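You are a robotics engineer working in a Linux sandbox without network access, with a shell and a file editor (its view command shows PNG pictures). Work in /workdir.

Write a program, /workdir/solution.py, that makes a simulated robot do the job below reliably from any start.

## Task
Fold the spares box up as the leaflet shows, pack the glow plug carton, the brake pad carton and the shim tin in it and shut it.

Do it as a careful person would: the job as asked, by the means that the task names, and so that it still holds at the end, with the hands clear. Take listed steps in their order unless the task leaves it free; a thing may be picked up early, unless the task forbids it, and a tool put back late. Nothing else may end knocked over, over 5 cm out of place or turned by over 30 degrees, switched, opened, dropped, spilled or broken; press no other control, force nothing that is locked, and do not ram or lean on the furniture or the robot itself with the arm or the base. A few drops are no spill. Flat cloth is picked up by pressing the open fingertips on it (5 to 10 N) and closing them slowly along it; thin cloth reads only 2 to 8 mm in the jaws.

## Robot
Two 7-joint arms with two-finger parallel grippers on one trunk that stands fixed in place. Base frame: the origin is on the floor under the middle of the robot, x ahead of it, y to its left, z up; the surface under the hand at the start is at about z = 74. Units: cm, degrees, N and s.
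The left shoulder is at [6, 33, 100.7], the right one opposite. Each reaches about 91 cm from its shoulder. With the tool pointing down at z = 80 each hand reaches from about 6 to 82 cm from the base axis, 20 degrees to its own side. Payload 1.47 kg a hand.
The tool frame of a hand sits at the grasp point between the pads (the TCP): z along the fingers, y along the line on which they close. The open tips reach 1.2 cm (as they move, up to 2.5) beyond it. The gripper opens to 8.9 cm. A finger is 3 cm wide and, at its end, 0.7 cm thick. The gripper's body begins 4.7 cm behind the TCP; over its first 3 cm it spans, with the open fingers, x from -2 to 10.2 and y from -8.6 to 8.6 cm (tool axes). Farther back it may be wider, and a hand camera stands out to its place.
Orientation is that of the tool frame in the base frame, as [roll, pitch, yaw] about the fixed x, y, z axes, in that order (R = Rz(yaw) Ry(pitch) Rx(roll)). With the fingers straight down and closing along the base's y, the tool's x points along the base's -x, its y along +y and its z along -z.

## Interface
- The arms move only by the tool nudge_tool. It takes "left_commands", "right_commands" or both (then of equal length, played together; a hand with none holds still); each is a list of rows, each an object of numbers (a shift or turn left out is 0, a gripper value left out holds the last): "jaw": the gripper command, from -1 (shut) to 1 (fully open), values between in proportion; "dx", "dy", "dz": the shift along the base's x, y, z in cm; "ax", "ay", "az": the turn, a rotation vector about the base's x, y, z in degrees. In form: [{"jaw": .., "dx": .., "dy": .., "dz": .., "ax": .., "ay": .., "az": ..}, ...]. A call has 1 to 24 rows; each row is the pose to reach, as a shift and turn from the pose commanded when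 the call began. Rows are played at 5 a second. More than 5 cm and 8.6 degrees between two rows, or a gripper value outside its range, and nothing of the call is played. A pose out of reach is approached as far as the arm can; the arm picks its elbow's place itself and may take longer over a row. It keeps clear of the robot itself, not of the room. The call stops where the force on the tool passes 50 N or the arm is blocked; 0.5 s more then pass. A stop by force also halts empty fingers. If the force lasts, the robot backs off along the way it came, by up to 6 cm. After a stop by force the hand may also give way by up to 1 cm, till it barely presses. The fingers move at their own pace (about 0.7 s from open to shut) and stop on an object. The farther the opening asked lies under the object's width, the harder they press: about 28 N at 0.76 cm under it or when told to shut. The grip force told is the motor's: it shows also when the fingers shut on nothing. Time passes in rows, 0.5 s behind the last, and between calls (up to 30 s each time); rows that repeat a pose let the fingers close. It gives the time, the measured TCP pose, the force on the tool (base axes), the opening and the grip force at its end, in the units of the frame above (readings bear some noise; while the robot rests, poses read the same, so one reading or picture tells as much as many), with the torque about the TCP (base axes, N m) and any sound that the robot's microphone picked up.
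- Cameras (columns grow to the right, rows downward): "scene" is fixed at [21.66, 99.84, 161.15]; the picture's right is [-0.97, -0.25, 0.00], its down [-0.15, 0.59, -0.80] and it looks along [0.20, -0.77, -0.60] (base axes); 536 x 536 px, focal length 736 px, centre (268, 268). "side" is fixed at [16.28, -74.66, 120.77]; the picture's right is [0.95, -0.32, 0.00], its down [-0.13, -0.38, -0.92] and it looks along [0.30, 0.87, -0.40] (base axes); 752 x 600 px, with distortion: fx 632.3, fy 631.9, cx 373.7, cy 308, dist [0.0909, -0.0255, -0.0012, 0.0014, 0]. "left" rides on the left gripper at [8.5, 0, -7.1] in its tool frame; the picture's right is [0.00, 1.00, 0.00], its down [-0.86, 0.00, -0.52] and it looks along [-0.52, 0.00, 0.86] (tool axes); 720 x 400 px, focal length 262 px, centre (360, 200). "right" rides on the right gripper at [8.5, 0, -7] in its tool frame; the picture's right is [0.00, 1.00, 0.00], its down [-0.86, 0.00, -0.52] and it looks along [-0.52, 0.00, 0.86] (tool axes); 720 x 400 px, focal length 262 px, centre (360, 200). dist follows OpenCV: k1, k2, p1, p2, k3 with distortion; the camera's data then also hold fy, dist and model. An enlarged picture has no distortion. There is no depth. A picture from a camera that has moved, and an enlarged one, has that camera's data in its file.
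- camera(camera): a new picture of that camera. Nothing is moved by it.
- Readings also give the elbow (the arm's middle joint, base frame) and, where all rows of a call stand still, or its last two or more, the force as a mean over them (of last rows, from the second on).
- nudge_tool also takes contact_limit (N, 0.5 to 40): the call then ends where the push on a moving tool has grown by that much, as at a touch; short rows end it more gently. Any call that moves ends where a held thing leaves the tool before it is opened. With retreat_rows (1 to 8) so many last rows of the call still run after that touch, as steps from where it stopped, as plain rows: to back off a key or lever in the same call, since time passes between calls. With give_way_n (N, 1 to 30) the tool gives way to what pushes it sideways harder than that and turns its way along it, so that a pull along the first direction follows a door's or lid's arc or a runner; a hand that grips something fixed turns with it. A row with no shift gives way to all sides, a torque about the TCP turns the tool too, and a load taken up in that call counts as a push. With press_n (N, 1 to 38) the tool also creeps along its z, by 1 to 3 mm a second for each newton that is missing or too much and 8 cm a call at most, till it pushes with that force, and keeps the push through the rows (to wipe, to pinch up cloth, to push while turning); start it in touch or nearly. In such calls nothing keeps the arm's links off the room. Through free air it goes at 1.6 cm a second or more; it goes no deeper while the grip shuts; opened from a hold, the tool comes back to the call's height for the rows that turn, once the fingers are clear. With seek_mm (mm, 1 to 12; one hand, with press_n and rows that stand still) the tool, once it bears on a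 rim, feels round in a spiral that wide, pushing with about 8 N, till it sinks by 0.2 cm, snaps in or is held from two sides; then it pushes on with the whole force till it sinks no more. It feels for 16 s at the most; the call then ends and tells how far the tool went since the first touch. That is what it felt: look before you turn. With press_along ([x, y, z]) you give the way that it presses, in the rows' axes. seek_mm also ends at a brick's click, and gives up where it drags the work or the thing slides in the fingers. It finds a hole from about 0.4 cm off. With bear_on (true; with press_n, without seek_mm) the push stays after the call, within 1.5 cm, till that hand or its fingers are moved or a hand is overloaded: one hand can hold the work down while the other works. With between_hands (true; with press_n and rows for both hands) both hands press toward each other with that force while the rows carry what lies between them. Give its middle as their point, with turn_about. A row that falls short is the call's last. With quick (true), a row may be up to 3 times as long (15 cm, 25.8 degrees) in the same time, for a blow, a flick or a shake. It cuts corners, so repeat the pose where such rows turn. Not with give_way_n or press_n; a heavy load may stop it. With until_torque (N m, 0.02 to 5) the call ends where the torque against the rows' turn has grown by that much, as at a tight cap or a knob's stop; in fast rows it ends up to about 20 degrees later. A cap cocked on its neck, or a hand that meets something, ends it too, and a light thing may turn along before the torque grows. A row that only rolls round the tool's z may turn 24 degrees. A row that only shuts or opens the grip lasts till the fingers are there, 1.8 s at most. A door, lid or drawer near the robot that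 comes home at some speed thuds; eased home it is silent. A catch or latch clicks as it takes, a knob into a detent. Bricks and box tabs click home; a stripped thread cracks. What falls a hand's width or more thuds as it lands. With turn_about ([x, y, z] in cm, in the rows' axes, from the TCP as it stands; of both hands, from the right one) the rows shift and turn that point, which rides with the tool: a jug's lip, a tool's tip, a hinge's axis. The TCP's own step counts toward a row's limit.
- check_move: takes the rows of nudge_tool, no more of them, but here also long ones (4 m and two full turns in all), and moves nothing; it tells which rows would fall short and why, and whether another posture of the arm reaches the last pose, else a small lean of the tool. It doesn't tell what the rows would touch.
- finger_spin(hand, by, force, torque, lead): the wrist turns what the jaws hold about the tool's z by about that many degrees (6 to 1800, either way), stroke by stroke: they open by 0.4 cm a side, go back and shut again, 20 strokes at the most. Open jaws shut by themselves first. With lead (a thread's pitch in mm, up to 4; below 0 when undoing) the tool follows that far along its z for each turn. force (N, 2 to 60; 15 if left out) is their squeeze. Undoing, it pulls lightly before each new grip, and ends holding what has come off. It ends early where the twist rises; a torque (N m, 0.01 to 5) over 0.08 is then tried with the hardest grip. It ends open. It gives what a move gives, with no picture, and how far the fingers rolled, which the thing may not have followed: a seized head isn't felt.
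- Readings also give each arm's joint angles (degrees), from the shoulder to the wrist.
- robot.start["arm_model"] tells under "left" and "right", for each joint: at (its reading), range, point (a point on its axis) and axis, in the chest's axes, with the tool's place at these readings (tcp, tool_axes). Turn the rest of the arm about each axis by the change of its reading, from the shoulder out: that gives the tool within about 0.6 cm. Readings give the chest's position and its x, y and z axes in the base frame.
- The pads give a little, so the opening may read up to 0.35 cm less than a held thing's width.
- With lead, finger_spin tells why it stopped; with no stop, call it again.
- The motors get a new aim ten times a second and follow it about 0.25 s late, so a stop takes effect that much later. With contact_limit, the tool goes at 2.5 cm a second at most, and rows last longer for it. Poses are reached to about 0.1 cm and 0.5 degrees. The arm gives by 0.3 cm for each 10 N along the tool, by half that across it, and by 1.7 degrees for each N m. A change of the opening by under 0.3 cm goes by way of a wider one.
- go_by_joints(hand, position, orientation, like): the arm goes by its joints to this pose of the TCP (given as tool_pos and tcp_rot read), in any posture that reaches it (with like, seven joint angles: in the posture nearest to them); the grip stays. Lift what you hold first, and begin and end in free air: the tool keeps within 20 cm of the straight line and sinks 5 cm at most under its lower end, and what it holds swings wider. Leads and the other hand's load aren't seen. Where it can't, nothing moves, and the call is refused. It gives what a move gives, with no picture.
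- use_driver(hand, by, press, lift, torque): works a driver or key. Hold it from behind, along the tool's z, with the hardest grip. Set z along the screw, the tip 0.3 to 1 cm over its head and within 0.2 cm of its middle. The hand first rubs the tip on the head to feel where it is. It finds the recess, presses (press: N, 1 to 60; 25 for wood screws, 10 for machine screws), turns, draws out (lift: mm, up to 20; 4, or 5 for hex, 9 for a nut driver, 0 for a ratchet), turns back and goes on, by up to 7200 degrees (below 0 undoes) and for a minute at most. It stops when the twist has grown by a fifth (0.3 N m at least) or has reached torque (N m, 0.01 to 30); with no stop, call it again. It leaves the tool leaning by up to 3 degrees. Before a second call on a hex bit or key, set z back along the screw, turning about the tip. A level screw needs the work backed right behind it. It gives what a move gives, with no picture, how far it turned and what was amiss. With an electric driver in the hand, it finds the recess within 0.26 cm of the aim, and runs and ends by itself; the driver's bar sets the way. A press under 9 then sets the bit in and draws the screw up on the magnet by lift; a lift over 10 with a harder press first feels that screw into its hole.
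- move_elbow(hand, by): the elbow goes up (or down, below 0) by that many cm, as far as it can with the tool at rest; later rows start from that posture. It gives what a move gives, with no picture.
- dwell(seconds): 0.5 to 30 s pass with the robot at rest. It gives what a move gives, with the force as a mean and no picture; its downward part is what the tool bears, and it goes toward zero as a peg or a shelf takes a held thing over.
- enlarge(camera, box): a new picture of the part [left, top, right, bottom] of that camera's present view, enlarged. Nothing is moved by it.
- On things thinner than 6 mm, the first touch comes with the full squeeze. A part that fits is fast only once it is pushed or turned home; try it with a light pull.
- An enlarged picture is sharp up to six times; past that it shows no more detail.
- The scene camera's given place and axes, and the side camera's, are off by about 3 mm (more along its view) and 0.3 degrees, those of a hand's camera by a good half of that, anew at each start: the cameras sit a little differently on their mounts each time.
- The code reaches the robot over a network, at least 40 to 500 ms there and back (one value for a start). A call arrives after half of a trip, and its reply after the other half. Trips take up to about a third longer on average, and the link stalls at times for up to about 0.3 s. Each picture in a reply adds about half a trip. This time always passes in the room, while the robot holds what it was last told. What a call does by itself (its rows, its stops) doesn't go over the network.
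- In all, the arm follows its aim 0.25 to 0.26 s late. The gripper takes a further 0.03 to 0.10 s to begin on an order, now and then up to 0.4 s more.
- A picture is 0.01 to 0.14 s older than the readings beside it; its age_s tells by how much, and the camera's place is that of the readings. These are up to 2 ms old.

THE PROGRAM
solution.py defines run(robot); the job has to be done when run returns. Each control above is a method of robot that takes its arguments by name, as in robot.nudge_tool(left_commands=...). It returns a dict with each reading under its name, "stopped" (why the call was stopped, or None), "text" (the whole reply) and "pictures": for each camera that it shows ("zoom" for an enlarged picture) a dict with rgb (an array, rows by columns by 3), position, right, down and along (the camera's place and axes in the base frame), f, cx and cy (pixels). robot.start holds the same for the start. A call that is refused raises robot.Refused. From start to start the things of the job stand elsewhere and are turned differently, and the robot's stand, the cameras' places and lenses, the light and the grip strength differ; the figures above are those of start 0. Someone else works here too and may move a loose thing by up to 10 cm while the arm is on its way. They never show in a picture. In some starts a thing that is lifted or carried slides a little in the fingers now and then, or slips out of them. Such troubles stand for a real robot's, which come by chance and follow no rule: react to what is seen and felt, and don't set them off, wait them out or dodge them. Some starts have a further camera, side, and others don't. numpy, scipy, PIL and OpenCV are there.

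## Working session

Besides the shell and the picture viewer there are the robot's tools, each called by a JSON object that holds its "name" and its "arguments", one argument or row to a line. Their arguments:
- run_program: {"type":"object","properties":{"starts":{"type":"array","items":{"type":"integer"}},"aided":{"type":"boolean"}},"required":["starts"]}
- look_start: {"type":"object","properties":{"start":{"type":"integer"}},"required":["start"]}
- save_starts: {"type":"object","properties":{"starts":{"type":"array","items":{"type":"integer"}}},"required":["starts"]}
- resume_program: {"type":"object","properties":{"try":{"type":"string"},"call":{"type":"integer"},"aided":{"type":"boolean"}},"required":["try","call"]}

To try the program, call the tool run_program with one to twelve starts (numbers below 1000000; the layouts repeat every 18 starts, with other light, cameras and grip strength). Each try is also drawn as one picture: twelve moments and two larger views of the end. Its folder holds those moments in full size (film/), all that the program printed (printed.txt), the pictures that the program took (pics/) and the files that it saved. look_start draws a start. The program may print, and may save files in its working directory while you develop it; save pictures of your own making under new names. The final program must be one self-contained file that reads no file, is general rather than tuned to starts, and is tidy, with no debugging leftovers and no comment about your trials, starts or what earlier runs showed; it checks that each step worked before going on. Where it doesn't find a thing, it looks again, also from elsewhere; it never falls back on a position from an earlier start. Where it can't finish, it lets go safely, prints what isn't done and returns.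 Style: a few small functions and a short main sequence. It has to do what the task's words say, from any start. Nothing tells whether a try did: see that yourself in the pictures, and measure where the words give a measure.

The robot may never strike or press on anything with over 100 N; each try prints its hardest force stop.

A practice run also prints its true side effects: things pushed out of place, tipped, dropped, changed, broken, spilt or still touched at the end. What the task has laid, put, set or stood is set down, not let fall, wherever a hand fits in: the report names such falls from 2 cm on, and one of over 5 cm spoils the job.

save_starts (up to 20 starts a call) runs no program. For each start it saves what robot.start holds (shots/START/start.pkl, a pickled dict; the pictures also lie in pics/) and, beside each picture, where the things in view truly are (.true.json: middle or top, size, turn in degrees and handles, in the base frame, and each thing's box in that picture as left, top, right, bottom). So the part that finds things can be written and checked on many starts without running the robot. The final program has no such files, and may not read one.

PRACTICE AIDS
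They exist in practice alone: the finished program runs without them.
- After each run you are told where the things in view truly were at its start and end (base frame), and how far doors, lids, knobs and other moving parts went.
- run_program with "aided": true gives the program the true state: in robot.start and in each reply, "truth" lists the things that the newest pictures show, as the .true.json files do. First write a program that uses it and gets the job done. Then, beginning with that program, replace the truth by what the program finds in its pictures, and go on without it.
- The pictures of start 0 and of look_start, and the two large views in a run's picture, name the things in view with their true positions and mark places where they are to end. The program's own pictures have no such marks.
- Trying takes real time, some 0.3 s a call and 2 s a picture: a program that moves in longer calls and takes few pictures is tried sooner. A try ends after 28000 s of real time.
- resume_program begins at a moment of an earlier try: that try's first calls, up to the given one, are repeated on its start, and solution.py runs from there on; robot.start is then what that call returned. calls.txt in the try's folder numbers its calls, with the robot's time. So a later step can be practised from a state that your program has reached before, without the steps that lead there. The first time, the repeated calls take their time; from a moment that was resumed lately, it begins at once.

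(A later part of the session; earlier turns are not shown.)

View /workdir/tmp/a.png

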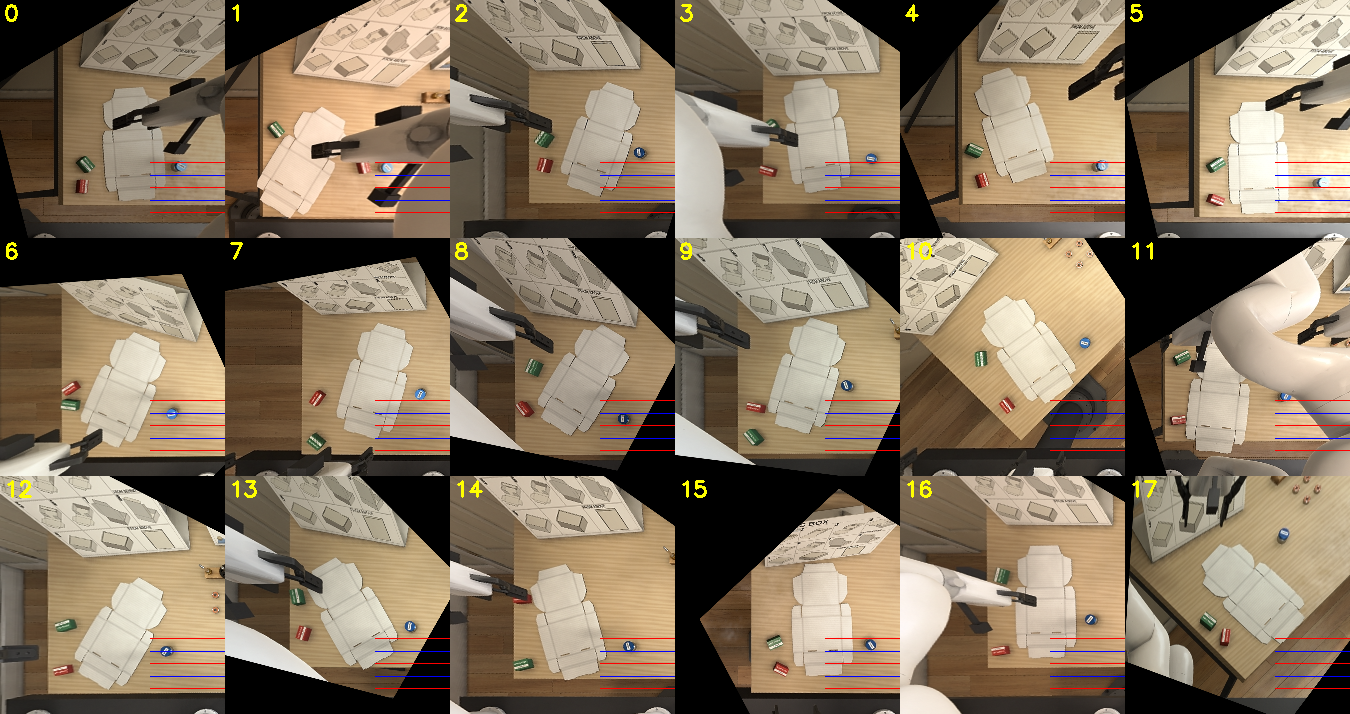

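```bash
cd /workdir; ls; wc -l src/*.py dev.py; cat build.sh; cat src/1_model.py src/2_vision.py
```

```text
__pycache__
brief.sh
build.sh
dev.py
exp.py
lg.sh
lib_018.py
lib_dev.py
mkexp.py
montage.py
ortho.py
pics
runs
shots
solution.py
src
start0
tmp
  124 src/1_model.py
  166 src/2_vision.py
  198 src/3_arms.py
  108 src/4_box.py
  285 src/5_tray.py
  204 src/6_lid.py
  216 src/7_pack.py
   43 src/8_main.py
  120 dev.py
 1464 total
#!/bin/bash
cd /workdir; cat src/*.py > solution.py
[ "$1" = dev ] && cat dev.py >> solution.py
[ -n "$2" ] && cat $2 >> solution.py
python3 -m py_compile solution.py
"""Fold the spares box, pack the two cartons and the tin in it and shut it.

Lengths are in cm, angles in degrees, forces in N. The box frame has its origin
under the middle of the base, u toward the lid, v to the left and w up.
"""
import contextlib
import copy
import itertools
import re

import cv2
import numpy as np
from scipy.optimize import least_squares
from scipy.spatial.distance import cdist
from scipy.spatial.transform import Rotation

HANDS = ("left", "right")
SIDE = {"left": 1, "right": -1}
OTHER = {"left": "right", "right": "left"}
UP = np.array([0.0, 0.0, 1.0])
TABLE = 74.0


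class Failed(Exception):
    """A step that could not be done."""


def sin(a):
    return np.sin(np.radians(a))


def cos(a):
    return np.cos(np.radians(a))


def unit(v):
    return v / np.maximum(np.linalg.norm(v, axis=-1, keepdims=True), 1e-9)


def spin(vector):
    """The matrix of a rotation vector."""
    return cv2.Rodrigues(np.radians(np.array(vector, float)))[0]


def nearest(angle, to, period=360):
    return to + (angle - to + period / 2) % period - period / 2


# ---------------------------------------------------------------- the box

def mirrored(half):
    return half + [(u, -v) for u, v in reversed(half)]


def blank_panels():
    """For each panel: its parent, the way out across its crease, and its outline in the flat blank."""
    panels = {
        "base": (None, (1, 0), mirrored([(-7.15, 7.65), (7.15, 7.65)])),
        "front": ("base", (-1, 0), mirrored([(-7.15, 7.8), (-11.45, 7.8)])),
        "top": ("front", (-1, 0), mirrored([(-11.45, 7.4), (-12.15, 7.4)])),
        "inner": ("top", (-1, 0), mirrored([(-12.15, 7.4), (-16.27, 7.1), (-16.27, 5.9), (-16.57, 5.9),
                                            (-16.57, 2.5), (-16.27, 2.5)])),
        "back": ("base", (1, 0), mirrored([(7.15, 7.75), (11.45, 7.75)])),
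        "lid": ("back", (1, 0), mirrored([(11.45, 7.2), (24.8, 7.2)])),
        "flap": ("lid", (1, 0), mirrored([(24.8, 6.8), (28.35, 5.6)])),
    }
    for h, s in SIDE.items():
        for name, parent, out, outline in (
                ("side", "base", (0, s), [(-6.8, 7.65), (6.8, 7.65), (6.8, 12.0), (-6.8, 12.0)]),
                ("front ear", h + " side", (-1, 0),
                 [(-6.8, 7.95), (-6.8, 11.8), (-10.45, 11.8), (-12.4, 10.8), (-12.4, 7.95)]),
                ("back ear", h + " side", (1, 0), [(6.8, 7.95), (6.8, 11.8), (9.9, 11.8), (11.9, 10.8), (11.9, 7.95)]),
                ("wing", "lid", (0, s),
                 [(12.05, 7.2), (12.75, 8.7), (14.3, 9.9), (16.2, 10.75), (22.85, 10.75), (24.25, 7.2)])):
            panels[f"{h} {name}"] = (parent, out, [(u, s * v) for u, v in outline])
    return {name: (parent, np.array([*out, 0.0]), np.array([(u, v, 0.15) for u, v in outline]))
            for name, (parent, out, outline) in panels.items()}


def outline_samples():
    """Points along all panel edges: the panel's number, the point, and the way out of the panel there."""
    rows = []
    for k, (_, _, outline) in enumerate(PANELS.values()):
        ahead = np.roll(outline, -1, axis=0)
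        winding = np.sign(np.cross(outline, ahead)[:, 2].sum())
        for a, b in zip(outline, ahead):
            n = int(np.linalg.norm(b - a) / 0.55)
            rows += [(k, a + (b - a) * (i + 0.5) / n, winding * np.cross(unit(b - a), UP)) for i in range(n)]
    return [np.array(column) for column in zip(*rows)]


PANELS = blank_panels()
EDGE_PANEL, EDGE_POINT, EDGE_OUT = outline_samples()
LID_PANELS = ("back", "lid", "flap", "left wing", "right wing")
PLACE = ("x", "y", "turn")


def panel_frames(state):
    """Rotation and shift that take each panel from the flat blank to the room."""
    frames = {}
    for name, (parent, out, outline) in PANELS.items():
        if parent is None:
            frames[name] = spin(UP * state["turn"]), np.array([state["x"], state["y"], state["z"]])
        else:
            (R, t), fold = frames[parent], spin(np.array([out[1], -out[0], 0]) * state[name])
            frames[name] = R @ fold, t + R @ (outline[0] - fold @ outline[0])
    return [np.array(column) for column in zip(*frames.values())]


def card_points(state):
    """Points in the room all over the box."""
    R, t = (part[EDGE_PANEL[::3]] for part in panel_frames(state))
    middle = np.array([outline.mean(0) for _, _, outline in PANELS.values()])[EDGE_PANEL[::3]]
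    return np.concatenate([np.einsum("nij,nj->ni", R, middle + k * (EDGE_POINT[::3] - middle)) + t for k in (1, 0.65, 0.3)])


def edge_points(frames, eye, which):
    """These edge samples in the room, on the face of the card that the eye sees, and their ways out."""
    R, t = (part[EDGE_PANEL[which]] for part in frames)
    point = np.einsum("nij,nj->ni", R, EDGE_POINT[which]) + t
    normal = R[:, :, 2]
    face = np.sign(((eye - point) * normal).sum(1, keepdims=True))
    return point + 0.15 * face * normal, np.einsum("nij,nj->ni", R, EDGE_OUT[which])


# ---------------------------------------------------------------- seeing

class View:
    """One picture with its camera.

    `fix` (shift, turn) corrects how the camera sits on its mount, `grey` is the hue that it gives the card,
    and `spheres` cover what of the robot may hide the table.
    """

    def __init__(self, picture, fix, grey, spheres=()):
        self.rgb = cv2.GaussianBlur(picture["rgb"].astype(np.float32), (0, 0), 0.7)
        self.eye = np.array(picture["position"], float)
        self.axes = np.array([picture[k] for k in ("right", "down", "along")], float)
        self.f, self.centre = picture["f"], np.array([picture["cx"], picture["cy"]]) - 0.5
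        self.fix, self.grey = fix, grey
        self.hue = np.log((self.rgb[..., ::2] + 6) / (self.rgb[..., 1:2] + 6))
        self.tint = self.hue[..., 1] - self.hue[..., 0]
        self.lit = np.clip((self.rgb.max(2) / np.percentile(self.rgb.max(2), 85) - 0.33) / 0.05, -1, 1)
        fingers = (self.lit < 0) & (np.arange(len(self.lit))[:, None] > 0.55 * len(self.lit))
        hidden = cv2.dilate(cv2.morphologyEx(fingers.astype(np.uint8), cv2.MORPH_OPEN, np.ones((9, 9))), np.ones((9, 9)))
        for *middle, radius in spheres:
            shell = np.array(middle) + radius * unit(np.array(list(itertools.product((-1.0, -0.4, 0.4, 1.0), repeat=3))))
            shell = shell[(shell - self.eye) @ self.axes[2] > 1]
            if len(shell) > 2:
                cv2.fillConvexPoly(hidden, cv2.convexHull(self.project(shell).astype(np.int32)), 1)
        self.clear = 1 - hidden.astype(np.float32)
        self.tell_card()

    def tell_card(self):
        """Set `white` (zero on wood, the card's brightness on card) and `card` (-1 wood or dark, 1 card, 0 hidden)."""
        level = float(self.grey[1] - self.grey[0])
        self.white = self.rgb[..., 2] - float(np.exp(level - 0.4)) * self.rgb[..., 0]
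        self.card = np.clip((self.tint - level + 0.2) / 0.1, -1, self.lit) * self.clear

    def learn_grey(self, state):
        inside = (self.shape(panel_frames(state)) > 0) & (self.clear * self.lit > 0)
        if inside.sum() > 500:
            self.grey[:] = np.median(self.hue[inside & (self.tint >= np.percentile(self.tint[inside], 25))], axis=0)
        self.tell_card()

    def project(self, points):
        p = (points - self.eye) @ (spin(self.fix[3:]) @ self.axes).T + self.fix[:3]
        return self.centre + self.f * p[..., :2] / np.maximum(p[..., 2:], 0.5)

    def on_level(self, pixels, z):
        """Where the rays through these pixels meet the level z."""
        axes = spin(self.fix[3:]) @ self.axes
        eye = self.eye - self.fix[:3] @ axes
        ray = np.c_[(pixels - self.centre) / self.f, np.ones(len(pixels))] @ axes
        return eye + ray * (z - eye[2]) / np.minimum(ray[:, 2:], -1e-3)

    def fill(self, polygons):
        mask = np.zeros(self.tint.shape, np.uint8)
        for polygon in polygons:
            cv2.fillPoly(mask, [np.round(self.project(polygon) * 16).astype(np.int32)], 1, shift=4)
        return mask

    def shape(self, frames):
        """The pixels that the box covers."""
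        faces = [(outline + 0.15 * np.sign((self.eye - R @ outline[0] - t) @ R[:, 2]) * UP) @ R.T + t
                 for (_, _, outline), R, t in zip(PANELS.values(), *frames)]
        return cv2.morphologyEx(self.fill(faces), cv2.MORPH_CLOSE, np.ones((5, 5)))

    def rim(self, frames):
        """The edge samples on the box's outline in this picture: numbers, pixels and outward normals."""
        point, out = edge_points(frames, self.eye, slice(None))
        pixel = self.project(point)
        along = unit(self.project(point + 0.1 * np.cross(out, frames[0][EDGE_PANEL][:, :, 2])) - pixel)
        normal = along[:, ::-1] * [1, -1]
        normal *= np.sign(((self.project(point + 0.1 * out) - pixel) * normal).sum(1, keepdims=True))
        gap = np.maximum(0.45 * self.f / np.linalg.norm(point - self.eye, axis=1, keepdims=True), 4)
        shape = self.shape(frames).astype(np.float32)
        cover = pick(shape, pixel[:, None] + normal[:, None] * np.stack([gap * 0 - 3, gap * 0 + 2, gap], 1))
        which = np.flatnonzero((cover[:, 0] > 0.9) & (cover[:, 1:].max(1) < 0.1))
        return which, pixel[which], normal[which]


def pick(image, pixels):
    """Image values at a two-dimensional array of pixel places; zero outside the image."""
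    if pixels.size == 0:
        return np.zeros(pixels.shape[:2], np.float32)
    return cv2.remap(image, pixels.astype(np.float32), None, cv2.INTER_LINEAR)


def find_edges(view, frames, reach):
    """Match the box's outline to card edges up to `reach` cm off it. Also gives the samples that are in sight."""
    which, pixel, normal = view.rim(frames)
    span = int(max(3, reach * view.f / np.linalg.norm(frames[1][0] - view.eye)))
    line = pixel[:, None] + normal[:, None] * np.arange(-span - 3, span + 4)[None, :, None]
    white, card, clear = (pick(image, line) for image in (view.white, view.card, view.clear))
    step = white[:, 2:-4] - white[:, 4:-2]
    good = (card[:, :-6] > 0) & (white[:, 6:] < 0.45 * white[:, :-6]) & (np.minimum(clear[:, :-6], clear[:, 6:]) > 0.9)
    best = np.argmax(step * good * (1 - 0.5 * np.abs(np.linspace(-1, 1, 2 * span + 1))), axis=1)
    rows = np.arange(len(which))
    near = np.clip(best[:, None] + np.arange(-2, 3), 0, 2 * span)
    weight = np.maximum(step[rows[:, None], near], 1e-3) ** 2
    edge = pixel + normal * ((near * weight).sum(1) / weight.sum(1) - span)[:, None]
    found = good[rows, best]
    return which[found], edge[found], normal[found], which[clear[:, span:span + 7].min(1) > 0.9]


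def fit(views, state, free, reaches=(1.2, 0.6, 0.3), fixes=()):
    """Fit the values in `free` (name: how unsure it is), and the cameras' `fixes`, to the outlines in the views."""
    start = np.array([state[k] for k in free] + [0.0] * 6 * len(fixes))
    spread = np.array([*free.values()] + [0.2] * 6 * len(fixes))
    x = np.concatenate([start[:len(free)], *fixes])

    def frames_at(x):
        for fix, value in zip(fixes, x[len(free):].reshape(-1, 6)):
            fix[:] = value
        return panel_frames({**state, **dict(zip(free, x))})

    def residuals(x):
        frames = frames_at(x)
        misses = np.concatenate([((v.project(edge_points(frames, v.eye, which)[0]) - edge) * normal).sum(1)
                                 for v, (which, edge, normal, _) in zip(views, matches)])
        return np.r_[np.sign(misses) * np.sqrt(np.log1p((misses / soft) ** 2)) * soft, (x - start) / spread]

    for reach in reaches:
        frames, soft = frames_at(x), 4 * reach
        matches = [find_edges(view, frames, reach) for view in views]
        x = least_squares(residuals, x, x_scale=spread, max_nfev=12).x
    frames_at(x)
    return {**state, **dict(zip(free, x))}


def agreement(views, state, panels=PANELS):
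    """The share of these panels' outline that lies on card edges, of what is in sight."""
    frames, wanted = panel_frames(state), np.isin(list(PANELS), list(panels))[EDGE_PANEL]
    matches = [find_edges(view, frames, 0.25) for view in views]
    return sum(wanted[m[0]].sum() for m in matches) / max(sum(wanted[m[3]].sum() for m in matches), 12)


def search_place(views, state, shift, turn):
    """The best match of the box's outline within `shift` cm and `turn` degrees, on a coarse grid."""
    frames, middle = panel_frames(state), np.array([state["x"], state["y"], 0])
    steps = np.arange(-shift, shift + 0.1, 1.25)
    shifts = np.array([(dx, dy, 0) for dx in steps for dy in steps], np.float32)
    turns = np.arange(-turn, turn + 0.1, 3.0)
    score = np.zeros((len(turns), len(shifts)))
    for view in views:
        centred = copy.copy(view)
        centred.centre = 2 * view.centre - view.project(frames[1][0])
        point, out = edge_points(frames, view.eye, centred.rim(frames)[0][::3])
        for k, angle in enumerate(turns):
            inner, outer = (view.project((point + way * out - middle) @ spin(UP * angle).T + middle + shifts[:, None])
                            for way in (-0.9, 0.9))
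            contrast = np.clip(pick(view.tint, inner) - pick(view.tint, outer), -0.3, 0.3)
            score[k] += (contrast * pick(view.clear, inner) * pick(view.clear, outer)).sum(1)
    k, i = np.unravel_index(score.argmax(), score.shape)
    return {**state, "x": state["x"] + shifts[i, 0], "y": state["y"] + shifts[i, 1], "turn": state["turn"] + turns[k]}


def every(angles):
    """All combinations of these creases' angles."""
    return [dict(zip(angles, choice)) for choice in itertools.product(*angles.values())]


def search_folds(views, state, choices):
    """Of these choices of fold angles, the one that covers most card and least wood."""
    def score(trial):
        frames = panel_frames(trial)
        return sum((view.card * view.shape(frames)).sum() for view in views)

    return max(({**state, **choice} for choice in choices), key=score)
```

```bash
cd /workdir; cat src/3_arms.py src/4_box.py
```

```text
# ---------------------------------------------------------------- the arms
# A pose is [x, y, z of the TCP, yaw, lean about x, lean about y, jaw opening].

DOWN = np.diag([-1.0, 1.0, -1.0])
OPEN = 8.9


def tip_length(gap):
    """How far the fingertips reach beyond the TCP at this opening."""
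    return np.interp(gap, [0, 2.2, 4.44, 6.7, 8.9], [2.44, 2.48, 2.36, 1.95, 1.24])


def orientation(pose):
    return spin([pose[4], pose[5], 0]) @ spin(UP * pose[3]) @ DOWN


def make_pose(tcp, R, yaw_near, gap):
    axis = np.cross(UP, -R[:, 2])
    lean = unit(axis) * np.degrees(np.arctan2(np.linalg.norm(axis), -R[2, 2]))
    turn = spin(-lean) @ R @ DOWN
    return np.array([*tcp, nearest(np.degrees(np.arctan2(turn[1, 0], turn[0, 0])), yaw_near), *lean[:2], gap])


def shifted(pose, by=(0, 0, 0), gap=None):
    return np.array([*(pose[:3] + by), *pose[3:6], pose[6] if gap is None else gap])


def stretch(h, pose):
    """How far the wrist is from the shoulder; the arm ends at about 72."""
    return np.linalg.norm(pose[:3] - 24.7 * orientation(pose)[:, 2] - [6, 33 * SIDE[h], 100.7])


def in_reach(h, pose):
    """The pose, drawn toward the shoulder as far as the arm needs."""
    return shifted(pose, unit(np.array([6 - pose[0], 33 * SIDE[h] - pose[1], 0])) * 1.1 * max(stretch(h, pose) - 68, 0))


def balls(pose):
    """Balls (x, y, z, radius) that fill the hand in this pose."""
    half, tip = pose[6] / 2, tip_length(pose[6])
    paired = [(x, half + 0.6, tip - up, 0.7) for x in (-0.9, 0.9) for up in (0.7, 2.2, 3.7)]
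    paired += [(0, 3.6 + 0.75 * half, -4, 1.7), (0, 2.7, -6.8, 2.6), (0, 2.2, -11, 3)]
    single = [(-4.2, 0, -10, 2.3), (8.6, 0, -8, 2.2), (5.5, 0, -11.5, 1), (0, 0, -18, 4.3), (0, 0, -25, 5)]
    hand = np.r_[paired, np.multiply(paired, (1, -1, 1, 1)), single]
    return np.c_[pose[:3] + hand[:, :3] @ orientation(pose).T, hand[:, 3]]


def room_between(a, b):
    """The least distance between two sets of balls."""
    return (cdist(a[:, :3], b[:, :3]) - a[:, 3:] - b[:, 3]).min()


class Arms:
    """Plays poses on the two arms and keeps what they last were told and what they read."""

    def __init__(self, robot):
        self.robot, self.reading, self.clicks = robot, robot.start, 0
        self.pose, self.unsure = {}, set()
        for h in HANDS:
            wrist = robot.start["arm_model"][h]
            middle = make_pose(*self.measured(h), 0, 0)[3] - wrist["at"][6] * np.sign(wrist["axis"][6][2])
            yaw = nearest(middle, 150 * SIDE[h]) + wrist["at"][6] * np.sign(wrist["axis"][6][2])
            self.pose[h] = make_pose(*self.measured(h), yaw, min(self.width(h), OPEN))

    def call(self, name, **arguments):
        self.reading = getattr(self.robot, name)(**arguments)
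        self.clicks += sum(line.count("click") for line in self.reading["text"].splitlines() if "heard" in line)

    def measured(self, h):
        turn = Rotation.from_euler("xyz", self.reading[h + "_tcp_rot"], degrees=True)
        return np.array(self.reading[h + "_tool_pos"], float), turn.as_matrix()

    def force(self, h):
        return np.array(self.reading.get(h + "_mean force", self.reading[h + "_wrist_force"]), float)

    def width(self, h):
        return max(self.reading[h + "_gripper_width"], 0)

    def sync(self, h):
        self.pose[h] = make_pose(*self.measured(h), self.pose[h][3], self.pose[h][6])

    def spheres(self, h):
        """Balls that cover this hand and its forearm with room to spare."""
        tcp, R = self.measured(h)
        forearm = np.linspace(tcp - 25 * R[:, 2], self.reading[h + "_elbow"], 6)
        return np.r_[balls(make_pose(tcp, R, 0, self.width(h))) + (0, 0, 0, 1), np.c_[forearm, np.full(6, 7.5)]]

    def rows(self, ways, step):
        """Poses from the present ones through the ways, close enough together to be played."""
        rows = [np.array([self.pose[h] for h in ways])]
        for goal in np.array(list(ways.values())).swapaxes(0, 1):
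            d = goal - rows[-1]
            need = np.maximum(np.linalg.norm(d[:, :3], axis=1) / step, (abs(d[:, 3]) + np.hypot(d[:, 4], d[:, 5])) / 8)
            rows += list(np.linspace(rows[-1], goal, max(1, int(np.ceil(need.max() - 1e-6))) + 1)[1:])
        return rows[1:]

    def commands(self, h, poses):
        start, rows = self.pose[h], []
        for before, pose in zip([start, *poses], poses):
            turn = Rotation.from_matrix(orientation(pose) @ orientation(start).T).as_rotvec(degrees=True)
            rows.append(dict(zip(("dx", "dy", "dz", "ax", "ay", "az"), map(float, [*(pose[:3] - start[:3]), *turn]))))
            if abs(pose[6] - before[6]) > 1e-6:
                rows[-1]["jaw"] = float(np.clip(2 * pose[6] / OPEN - 1, -1, 1))
        return rows

    def play(self, ways, step=4.0, carrying=False, **options):
        """Take each hand through its poses. True if a touch or the loss of a carried thing ended that early."""
        rows = self.rows(ways, step)
        while rows:
            part = np.array(rows[:21])
            self.call("nudge_tool", **{h + "_commands": self.commands(h, part[:, k]) for k, h in enumerate(ways)}, **options)
            stopped = self.reading["stopped"] or ""
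            row = re.search(r"row (\d+)", stopped)
            done = min(int(row.group(1)), len(part)) if row else len(part)
            short = "short by" in self.reading["text"]
            for h, pose in zip(ways, part[done - 1]):
                self.pose[h] = pose.copy()
                if stopped or short or "press_n" in options:
                    self.sync(h)
                    self.unsure.add(h)
            miss = max(np.linalg.norm(self.pose[h][:3] - pose[:3]) for h, pose in zip(ways, part[-1]))
            if "left the tool" in stopped and not carrying:
                rows = self.rows(dict(zip(ways, np.array(rows[done - 1:]).swapaxes(0, 1))), max(step, 1))
            elif stopped and ("contact_limit" in options or "left the tool" in stopped):
                return True
            elif stopped or short and miss > 1.5:
                raise Failed(stopped or "a place is out of reach")
            else:
                rows = self.rows(dict(zip(ways, np.array(rows[21:]).swapaxes(0, 1))), step * 1.1) if rows[21:] else []
        for h in self.unsure & set(ways):
            if not options and np.linalg.norm(self.force(h)) < 2.5:
                self.sync(h)
                self.unsure.remove(h)
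        return False

    def move(self, h, *poses, **options):
        return self.play({h: poses}, **options)

    def nudge(self, h, by, **options):
        return self.move(h, *[shifted(self.pose[h], by)] * 2, **options)

    def jaw(self, h, gap):
        self.move(h, shifted(self.pose[h], gap=gap))
        return self.width(h)

    def press(self, h, force, pose=None, rows=4, **options):
        self.move(h, *[self.pose[h] if pose is None else pose] * rows, press_n=force, press_along=[0, 0, -1], **options)

    def lift_off(self, h, by=3.5):
        """Go straight up out of a touch. Only in free air does the reading show what the arm is told."""
        self.unsure.add(h)
        self.move(h, shifted(self.pose[h], UP * by))

    def travel(self, goals, over=10):
        """Take hands to their goals `over` cm above the table, each as far round by its own side as keeps them apart."""
        def route(aside):
            def via(h, pose, by):
                return shifted(pose, (0, SIDE[h] * by, max(0, TABLE + over - pose[2])))

            steps = sorted({0, aside})
            return {h: [*[via(h, self.pose[h], by) for by in steps], *[via(h, goal, by) for by in steps[::-1]], goal]
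                    for h, goal in goals.items()}

        def room(aside):
            places = [{**self.pose, **dict(zip(goals, row))} for row in self.rows(route(aside), 2)]
            return min(1.5, *[room_between(*map(balls, poses.values())) for poses in places]) - 0.06 * aside

        self.play(route(max((0, 4, 8, 12, 16), key=room)))

    def rest(self):
        """Go by the joints to a place high over the table, in the posture that leaves the shoulder most play."""
        for h in sorted(HANDS, key=lambda h: SIDE[h] * self.pose[h][1]):
            with contextlib.suppress(Failed):
                if self.pose[h][2] < TABLE + 20:
                    self.lift_off(h, TABLE + 22 - self.pose[h][2])
            with contextlib.suppress(self.robot.Refused):
                self.call("go_by_joints", hand=h, position=[55, 25 * SIDE[h], TABLE + 28], orientation=[180, 0, -90 * SIDE[h]],
                          like=[-65, 35, 94, 102, -35, 82, -55])
                self.pose[h] = make_pose(*self.measured(h), 90 * SIDE[h], self.pose[h][6])

    def let_go(self):
        """Set down what is carried, loosen both grips and draw the fingers back out of the work."""
        for h in sorted(HANDS, key=lambda h: self.force(h)[2]):
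            with contextlib.suppress(Failed):
                self.sync(h)
                if self.pose[h][6] < 0.1 < 2.5 < self.width(h):
                    self.nudge(h, UP * (TABLE + 2.3 - self.pose[h][2]), contact_limit=4, step=0.5)
                if self.width(h) > self.pose[h][6] + 0.15:
                    self.jaw(h, min(self.width(h) + 1.2, OPEN))
                if self.force(h)[2] > 5:
                    self.lift_off(h, 2)
                self.unsure.add(h)
                self.nudge(h, -orientation(self.pose[h])[:, 2] * np.clip(TABLE + 20 - self.pose[h][2], 1, 8), step=1.5)

    def wait(self, seconds):
        self.call("dwell", seconds=seconds)


# ---------------------------------------------------------------- where the box is

class Box:
    """The box's place and fold angles as last seen, and hand poses given in its frame."""

    def __init__(self, arms):
        self.arms, self.views, self.spares = arms, [], {}
        self.holder, self.locked = None, False
        self.state = {**dict.fromkeys(PANELS, 0.0), "x": 45.0, "y": 5.0, "z": TABLE, "turn": 0.0}
        self.fix = {camera: np.zeros(6) for camera in (*HANDS, "scene")}
        self.grey = {camera: np.zeros(2, np.float32) for camera in self.fix}

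    def way(self, uvw):
        return spin(UP * self.state["turn"]) @ uvw

    def point(self, uvw):
        return self.way(uvw) + [self.state[k] for k in "xyz"]

    def local(self, point):
        return (point - self.point((0, 0, 0))) @ spin(UP * self.state["turn"])

    def at(self, tip, yaw, lean=(0, 0), gap=0.0, off=(0, 0, 0)):
        """The pose with the point `off` from the fingertips' middle at `tip`, the hand leaning toward (u, v)."""
        tilt = self.way((-lean[1], lean[0], 0))
        tcp = self.point(tip) + spin(tilt) @ (UP * tip_length(gap) - self.way(off))
        return np.array([*tcp, yaw + self.state["turn"], *tilt[:2], gap])

    def aimed(self, tip, rise, camera, gap, yaw_near):
        """The pose with the fingertips' middle at `tip`, the hand along `rise`, its camera toward `camera`."""
        z = -unit(self.way(rise))
        y = unit(np.cross(z, self.way(camera)))
        return make_pose(self.point(tip) - z * tip_length(gap), np.c_[np.cross(y, z), y, z], yaw_near + self.state["turn"], gap)

    def lookout(self, h, u, v, w, yaw=90):
        """The pose in which the hand's camera looks straight down from (u, v to the hand's side, w)."""
        toward = np.array([-cos(yaw), -SIDE[h] * sin(yaw), 0])
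        return in_reach(h, self.at((u, SIDE[h] * v, w) - 3 * toward - 11.5 * UP, SIDE[h] * yaw, -31 * toward[:2], OPEN))

    def view(self, camera, picture=None):
        picture = picture or self.arms.robot.camera(camera=camera)["pictures"][camera]
        spheres = [ball for h in HANDS if h != camera for ball in self.arms.spheres(h)]
        return View(picture, self.fix[camera], self.grey[camera], spheres)

    def look(self, cameras=HANDS, *folds):
        """Take pictures and follow the box in them. Each of `folds` is a list of fold angles to choose from.

        Gives how far the box has moved; if it is not near its last place, it is searched for.
        """
        self.views = views = [self.view(camera) for camera in cameras]
        free = {"x": 1.5, "y": 1.5, "turn": 4, **{name: 8 for choices in folds for name in choices[0]}}
        for reach in (0, 12.5, 25):
            state = search_place(views, self.state, reach, 36) if reach else self.state
            for choices in folds:
                state = search_folds(views, state, choices)
            state = fit(views, state, free)
            if agreement(views, state) > 0.55:
                moved = np.hypot(state["x"] - self.state["x"], state["y"] - self.state["y"])
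                moved += abs(state["turn"] - self.state["turn"]) / 5
                self.state = state
                return moved
        raise Failed("the box is not where it was")

    def front_hand(self):
        """The hand whose shoulder is farther from the box's front, which leaves it more room there."""
        return "right" if self.point((-20, 0, 0))[1] > 0 else "left"

    def survey(self, *folds):
        """Look down on the box with both hands, again from its new place if it has moved."""
        height, cameras = 38 if self.state["back"] > 15 else 32, HANDS
        for _ in range(4):
            self.arms.travel({h: self.lookout(h, 4, 7.5, height) for h in HANDS}, over=height - 14)
            try:
                if self.look(cameras, *folds) < 4:
                    return
            except Failed:
                height, cameras = 46, (*HANDS, "scene")
        raise Failed("the box was not found again")


def find_blank(arms, box):
    """Find the flat blank, and learn from it how the hand cameras sit on their mounts."""
    views = [box.view(camera, arms.robot.start["pictures"].get(camera)) for camera in box.fix]
    arms.rest()
    for _ in range(3):
        rough = search_place(views, {**box.state, "x": 45.0, "y": 5.0, "turn": 0.0}, 30, 75)
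        for view in views:
            view.learn_grey(rough)
        box.state = fit(views, rough, {"x": 3, "y": 3, "turn": 5}, (2, 1.2, 0.6))
        if agreement(views, box.state) < 0.6:
            box.state.update(x=45.0, y=0.0, turn=0.0)
        views = []
        for poses in ({h: box.lookout(h, 4, 7.5, 32) for h in HANDS},
                      {h: in_reach(h, box.at((8, SIDE[h] * 13, 15), SIDE[h] * 180, (-8, SIDE[h] * 10), OPEN)) for h in HANDS}):
            arms.travel(poses, over=18)
            views += [box.view(h) for h in HANDS]
        for view in views[::-1]:
            view.learn_grey(box.state)
        state = fit(views, box.state, {"x": 2, "y": 2, "turn": 4, "z": 0.05}, (1.5, 0.8, 0.4, 0.3), [box.fix[h] for h in HANDS])
        if min(agreement([view], state) for view in views) > 0.8:
            box.state, box.views = state, views
            track_spares(box)
            return
        for h in HANDS:
            box.fix[h][:] = 0
        views = views[2:] + [box.view("scene")]
    raise Failed("the blank was not found")
```

```bash
cd /workdir; cat src/5_tray.py
```

```text
# ---------------------------------------------------------------- folding the tray

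STANDS = 80
SIDE_FOLDS = {h: every({h + " side": range(0, 100, 10), h + " front ear": (0, 90), h + " back ear": (0, 90)}) for h in HANDS}
FRONT_FOLDS = [dict(zip(("front", "top", "inner"), angles)) for angles in
               ((0, 0, 0), (0, 2, 25), (25, 5, 25), (50, 5, 25), (52, 48, 28), (52, 53, 64), (70, 60, 70), (90, 90, 90))]
FINGER = np.array([(1.55, 0), (1.55, -0.65), (0.8, -1.3), (-0.8, -1.3), (-1.55, -0.65), (-1.55, 0)])


def clear_spot(box, h, shift=0):
    """The place along a side wall at which the finger has most room beside the blank, and that room."""
    rooms = {u: min(room_at(box.point((u, SIDE[h] * 13.5, 0)) + shift, box.spares), 2.2) for u in (2, 0.5, 3.5, -1, -2.5)}
    return max(rooms.items(), key=lambda item: item[1])


def roomier_shift(box):
    """How to shift the blank over free table, so that its front is off the shoulders and its sides are clear of the spares."""
    card = card_points(box.state)
    beyond = np.array([box.point((30.5, v, 0)) for v in range(-10, 11, 4)])

    def in_the_way(shift):
        return max((pick(view.card, view.project(beyond + shift)[None]) > 0.5).sum() for view in box.views[:2])

    def cost(shift):
        near = min(np.hypot(*(box.point((-22, 0, 0)) + shift - (6, 33 * s, 0))[:2]) for s in SIDE.values())
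        tight = sum(2.2 - clear_spot(box, h, shift)[1] for h in HANDS)
        pushed = room_at(np.concatenate([card + k * shift for k in (0.3, 0.6, 1)]), box.spares) < min(room_at(card, box.spares), 1)
        blocked = in_the_way(shift) > in_the_way(0) or abs(box.state["y"] + shift[1]) > max(abs(box.state["y"]), 12)
        return max(21 - near, 0) + 3 * tight + 9 * (pushed or blocked) + 0.4 * np.linalg.norm(shift) + 1.0 * shift.any()

    return min((np.array([dx, dy, 0.0]) for dx in np.arange(0, 10, 1.5) for dy in np.arange(-12, 13, 1.5)), key=cost)


def make_room(arms, box):
    """Slide the blank along with a fingertip, if it lies too near a shoulder or a spare."""
    shift, h = roomier_shift(box), OTHER[box.front_hand()]
    if not shift.any():
        return
    arms.travel({h: box.at((4.5, 0, 2.5), SIDE[h] * 90), OTHER[h]: park(box, OTHER[h])}, over=14)
    arms.move(h, box.at((4.5, 0, 0), SIDE[h] * 90), contact_limit=4, step=0.4)
    arms.press(h, 8)
    arms.move(h, shifted(arms.pose[h], shift), step=0.8, press_n=8, press_along=[0, 0, -1])
    arms.lift_off(h)
    box.state.update(x=box.state["x"] + shift[0], y=box.state["y"] + shift[1])
    box.survey()
    track_spares(box)


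def look_over_side(arms, box, h, *folds):
    arms.travel({h: box.lookout(h, 0, 6.5, 27)}, over=12)
    box.look(HANDS, *folds)


def release(arms, box):
    if box.holder:
        arms.lift_off(box.holder)
    box.holder = None


def hold_down(arms, box, h, u=None):
    """Pin the base to the table with this hand, at `u` or else across from the clear spot on the other side; gives that."""
    s, worker = SIDE[h], OTHER[h]
    release(arms, box)

    def holder(w):
        return box.at((spot - 1 if u is None else u, s * 2.6, w), s * 90, (0, s * 33))

    for _ in range(3):
        spot = clear_spot(box, worker)[0]
        arms.travel({h: holder(7), worker: box.lookout(worker, 0, 6.5, 27)}, over=11)
        moved = box.look()
        track_spares(box)
        if moved < 0.8:
            break
    spot = clear_spot(box, worker)[0]
    arms.move(h, holder(2.3))
    arms.move(h, holder(0.3), contact_limit=4, step=0.4)
    arms.press(h, 19, bear_on=True)
    for _ in range(2):
        arms.press(h, 32, shifted(arms.pose[h], arms.force(h) * [0.04, 0.055, 0]), bear_on=True)
    if arms.force(h)[2] < 20 or box.look() > 1.2:
        raise Failed("the base is not held down")
    box.holder = h
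    return spot


def lift_edge(arms, box, h, crease, out, length, yaw, angle, push, first):
    """Push on the cut edge of a flat panel and lift it by friction. True if the edge came along."""
    out, way = np.array(out, float), box.way(out)

    def beside(w):
        return box.at(crease + out * (length + 0.55) + UP * w, yaw, off=-0.65 * out)

    arms.travel({h: beside(2.5)})
    arms.move(h, beside(0.7))
    arms.move(h, beside(-0.4), contact_limit=4, step=0.2)
    arms.unsure.discard(h)
    arms.nudge(h, -0.12 * UP)
    arms.move(h, shifted(arms.pose[h], -way * (0.55 + first / 30)), step=0.15)
    for _ in range(4):
        missing = first - arms.force(h) @ way
        if missing > 1.5:
            arms.nudge(h, -way * min(0.6, missing / 16), step=0.15)
    lag = arms.measured(h)[0] - arms.pose[h][:3]
    give = lag @ way
    start = shifted(arms.pose[h], way * give + UP * lag[2])

    def arc(a, load=1):
        sunk = load * give * np.interp(a, [0, 20], [1, push / first])
        return shifted(start, way * ((length - sunk) * cos(a) - length) + UP * (length - load * push * 0.028) * sin(a))

    arms.move(h, *[arc(a) for a in (0, 1, 2, 4, *np.linspace(6, angle, 15))])
    came = np.linalg.norm(arms.force(h)) > 0.35 * push
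    free = shifted(arc(angle, 0), 0.3 * UP)
    arms.move(h, shifted(free, way * 0.6), shifted(free, way * (length * (1 - cos(angle)) + 1.2)), step=1)
    return came


def overfold_side(arms, box, h, u, angle):
    """Go under a side wall's raised edge and fold it far over, so that it springs back to upright."""
    s = SIDE[h]

    def at(x, w, lean=15):
        return box.at((u, s * (7.65 + x), w), s * 180, (0, s * lean), off=(0, -0.65 * s, 0))

    def arc(a):
        return at(3.5 * cos(a) + 0.15 * sin(a), 0.15 + 3.5 * sin(a) - 0.15 * cos(a), np.interp(a, [20, 60], [10, 15]))

    arms.move(h, at(5.2, 3.5, 10), at(5.2, 0.4, 10), at(4, 0.4, 10), *[arc(a) for a in np.linspace(20, angle, 12)], arc(angle))
    for _ in range(2):
        if np.linalg.norm(arms.force(h)) < 25:
            arms.nudge(h, arc(angle)[:3] - arms.measured(h)[0])
    arms.wait(12)
    arms.move(h, *[at(3.5 * cos(a) + 0.4, 3.5 * sin(a) + 0.4) for a in np.arange(angle - 10, 80, -15)], at(2.2, 3.8), at(2.5, 7))


def raise_side(arms, box, h, u):
    s, side = SIDE[h], h + " side"
    for angle in (150, 153, 156, 158):
        if box.state[side] > 12 or lift_edge(arms, box, h, (u, s * 7.65, 0), (0, s, 0), 4.35, s * 180, 48, 17, 17):
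            arms.travel({h: box.at((u, s * 13.5, 3.5), s * 180)}, over=0 if box.state[side] <= 12 else 10)
            overfold_side(arms, box, h, u, angle)
            box.state.update({h + " front ear": -10, h + " back ear": -10})
        look_over_side(arms, box, h, every({side: range(0, 100, 10)}))
        if box.state[side] > STANDS + 2:
            return
    raise Failed(f"the {side} does not stand")


def pinch_ear(arms, box, h, end, angle):
    """Sweep an ear round with one pad and pinch it against its side wall, so that it springs back to square."""
    s = SIDE[h]
    finger = FINGER * [1, s]

    def at(a, gap=None, w=1.4, clear=0):
        along, behind = np.array([end * cos(a), -s * sin(a)]), np.array([end * sin(a), s * cos(a)])
        weight = np.exp(-4 * finger @ behind)
        touch = weight @ finger / weight.sum()
        pad = (6.8 * end, 7.65 * s) + along * (3.6 - touch @ along) + behind * (0.15 + clear - (finger @ behind).min())
        gap = 7.85 - s * pad[1] if gap is None else gap
        return box.at((pad[0], pad[1] + s * gap / 2, w), s * 180, gap=gap)

    arms.travel({h: at(-10, 0, 7, 1.2)}, over=9)
    sweep = [at(a, np.interp(a, [15, 75], [0, 5.5]), np.interp(a, [80, 115], [1, 1.4])) for a in np.linspace(-5, 115, 13)]
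    arms.move(h, at(-10, 0, 1, 1.2), *sweep)
    arms.move(h, at(120, 4.6), at(125, 3.9), *[at(a) for a in np.linspace(130, angle, 4)])
    arms.wait(1)
    arms.move(h, at(130, 4), at(110, 5.5), at(95, 5.5), at(80, 5.5), at(75, 5.5, 7))


def fold_ears(arms, box, h):
    ears = {h + " back ear": 1, h + " front ear": -1}
    for angle in (163, 166, 168, None):
        out = [ear for ear in ears if box.state[ear] < 65]
        if not out:
            return
        if not angle or box.state[h + " side"] < STANDS:
            break
        for ear in out:
            pinch_ear(arms, box, h, ears[ear], angle)
        look_over_side(arms, box, h, *[every({ear: (-10, 10, 30, 50, 90)}) for ear in ears], every({h + " side": range(60, 100, 10)}))
    raise Failed(f"the {h} ears do not stay in")


def stand_front(arms, box, h):
    """Go under the raised inner wall with the finger's narrow side and push the front wall upright."""
    def at(u, w, lean):
        return box.at((u, 0, w), SIDE[h] * 180, (-lean, 0), off=(1.55, 0, 0))

    arms.travel({h: at(-17.3, 4.5, 6)}, over=7)
    arms.move(h, at(-17.3, 0.45, 6))
    arms.move(h, at(-15, 0.45, 6), at(-13.3, 0.55, 8), at(-12.4, 0.6, 8), at(-11.6, 1.2, 10), at(-10.7, 1.9, 12),
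              at(-9.3, 2.7, 12), at(-8, 3.2, 10), at(-6.9, 3.4, 8), step=0.4)
    arms.wait(5)
    arms.move(h, at(-9, 3.6, 10), at(-13, 5, 15))


def roll_front(arms, box, h):
    """Roll the inner wall over the ears and down into the tray."""
    def at(u, w):
        return box.at((u, 0, w), SIDE[h] * 90, (-15, 0), off=(0.65, 0, 0))

    arms.move(h, at(-13.5, 5))
    arms.move(h, at(-10.5, 5.2), at(-7.5, 6.1), at(-6, 6.4), at(-4.6, 6.1), at(-3.3, 5), at(-3.1, 3.8), at(-3.3, 2.7), step=0.4)
    arms.wait(5)
    arms.move(h, at(-3.5, 5), at(-5, 7), at(-8, 8.5))


def pinch_front(arms, box, h):
    """Gather the front and inner walls between the jaws and close them. True if they have come together.

    The inner pad pushes on the inner wall's cut edge, which keeps the tabs high enough to pass over the base.
    """
    def at(u, w, lean, gap):
        return box.at((u, 0, w), SIDE[h] * 90, (-lean, 0), gap, (-gap / 2, 0, 0))

    arms.move(h, at(-11.5, 8.5, 22, 6), at(-11.5, 2.6, 22, 6))
    arms.move(h, at(-9.5, 2.9, 22, 6), at(-8.3, 3.5, 24, 6), at(-7.1, 3.9, 26, 6), at(-7.1, 3.9, 27, 4.2), at(-7.15, 3.6, 12, 4.1),
              at(-7.2, 2.7, 0, 4.1), step=0.4)
    arms.move(h, *[at(-7.2, 0.9, 0, gap) for gap in (4.1, 3.6, 3.1, 2.6, 2.1)], at(-7.2, 1.15, 0, 1.6), *[at(-6.8, 1.35, 0, 0)] * 3,
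              step=0.4)
    for _ in range(4):
        if arms.width(h) > 1.1:
            arms.nudge(h, 0.15 * UP)
    together = 0.8 < arms.width(h) < 1.1
    if together:
        arms.jaw(h, arms.width(h) - 0.12)
        arms.nudge(h, -0.9 * UP, step=0.2)
    arms.jaw(h, 3)
    arms.move(h, at(-8.3, 8, 0, 3))
    return together


def press_front(arms, box, h):
    """Press on the front wall's top, which drives the tabs into their slots."""
    arms.travel({h: box.at((-6.75, 0, 6), SIDE[h] * 90)}, over=9)
    arms.move(h, box.at((-6.75, 0, 4), SIDE[h] * 90), contact_limit=4, step=0.3)
    arms.press(h, 33, rows=8)
    arms.lift_off(h)


def lock_front(arms, box, h):
    for _ in range(4):
        if box.state["front"] < 25:
            if box.state["inner"] < 10:
                lift_edge(arms, box, h, (-11.8, 0, 0), (-1, 0, 0), 4.47, SIDE[h] * 90, 70, 19, 10)
                box.look(HANDS, every({"inner": range(0, 50, 10)}))
            if box.state["inner"] < 10:
                continue
            stand_front(arms, box, h)
        else:
            arms.travel({h: box.at((-15, 0, 5), SIDE[h] * 90, (-15, 0))}, over=12)
        roll_front(arms, box, h)
        if pinch_front(arms, box, h):
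            press_front(arms, box, h)
        arms.travel({h: box.lookout(h, -8, 6.5, 27)}, over=12)
        box.look(HANDS, FRONT_FOLDS)
        if box.state["front"] > 84 and arms.clicks:
            box.state.update({name: 90 for name in PANELS if name not in LID_PANELS})
            box.locked = True
            return
    raise Failed("the front wall is not locked")


def fold_tray(arms, box):
    """Side walls up, ears in, front wall up, over and locked. One hand always pins the base."""
    if box.locked:
        return
    if box.state["front"] > 25:
        box.state.update({h + " front ear": 90 for h in HANDS})
    make_room(arms, box)
    front = box.front_hand()
    for h in (front, OTHER[front]):
        if box.state[h + " side"] < STANDS:
            raise_side(arms, box, h, hold_down(arms, box, OTHER[h]))
    if min(box.state[f"{OTHER[front]} {end} ear"] for end in ("front", "back")) < 65:
        if box.holder != front:
            hold_down(arms, box, front, 1)
        fold_ears(arms, box, OTHER[front])
    hold_down(arms, box, OTHER[front], 3.4)
    fold_ears(arms, box, front)
    lock_front(arms, box, front)
    release(arms, box)
```

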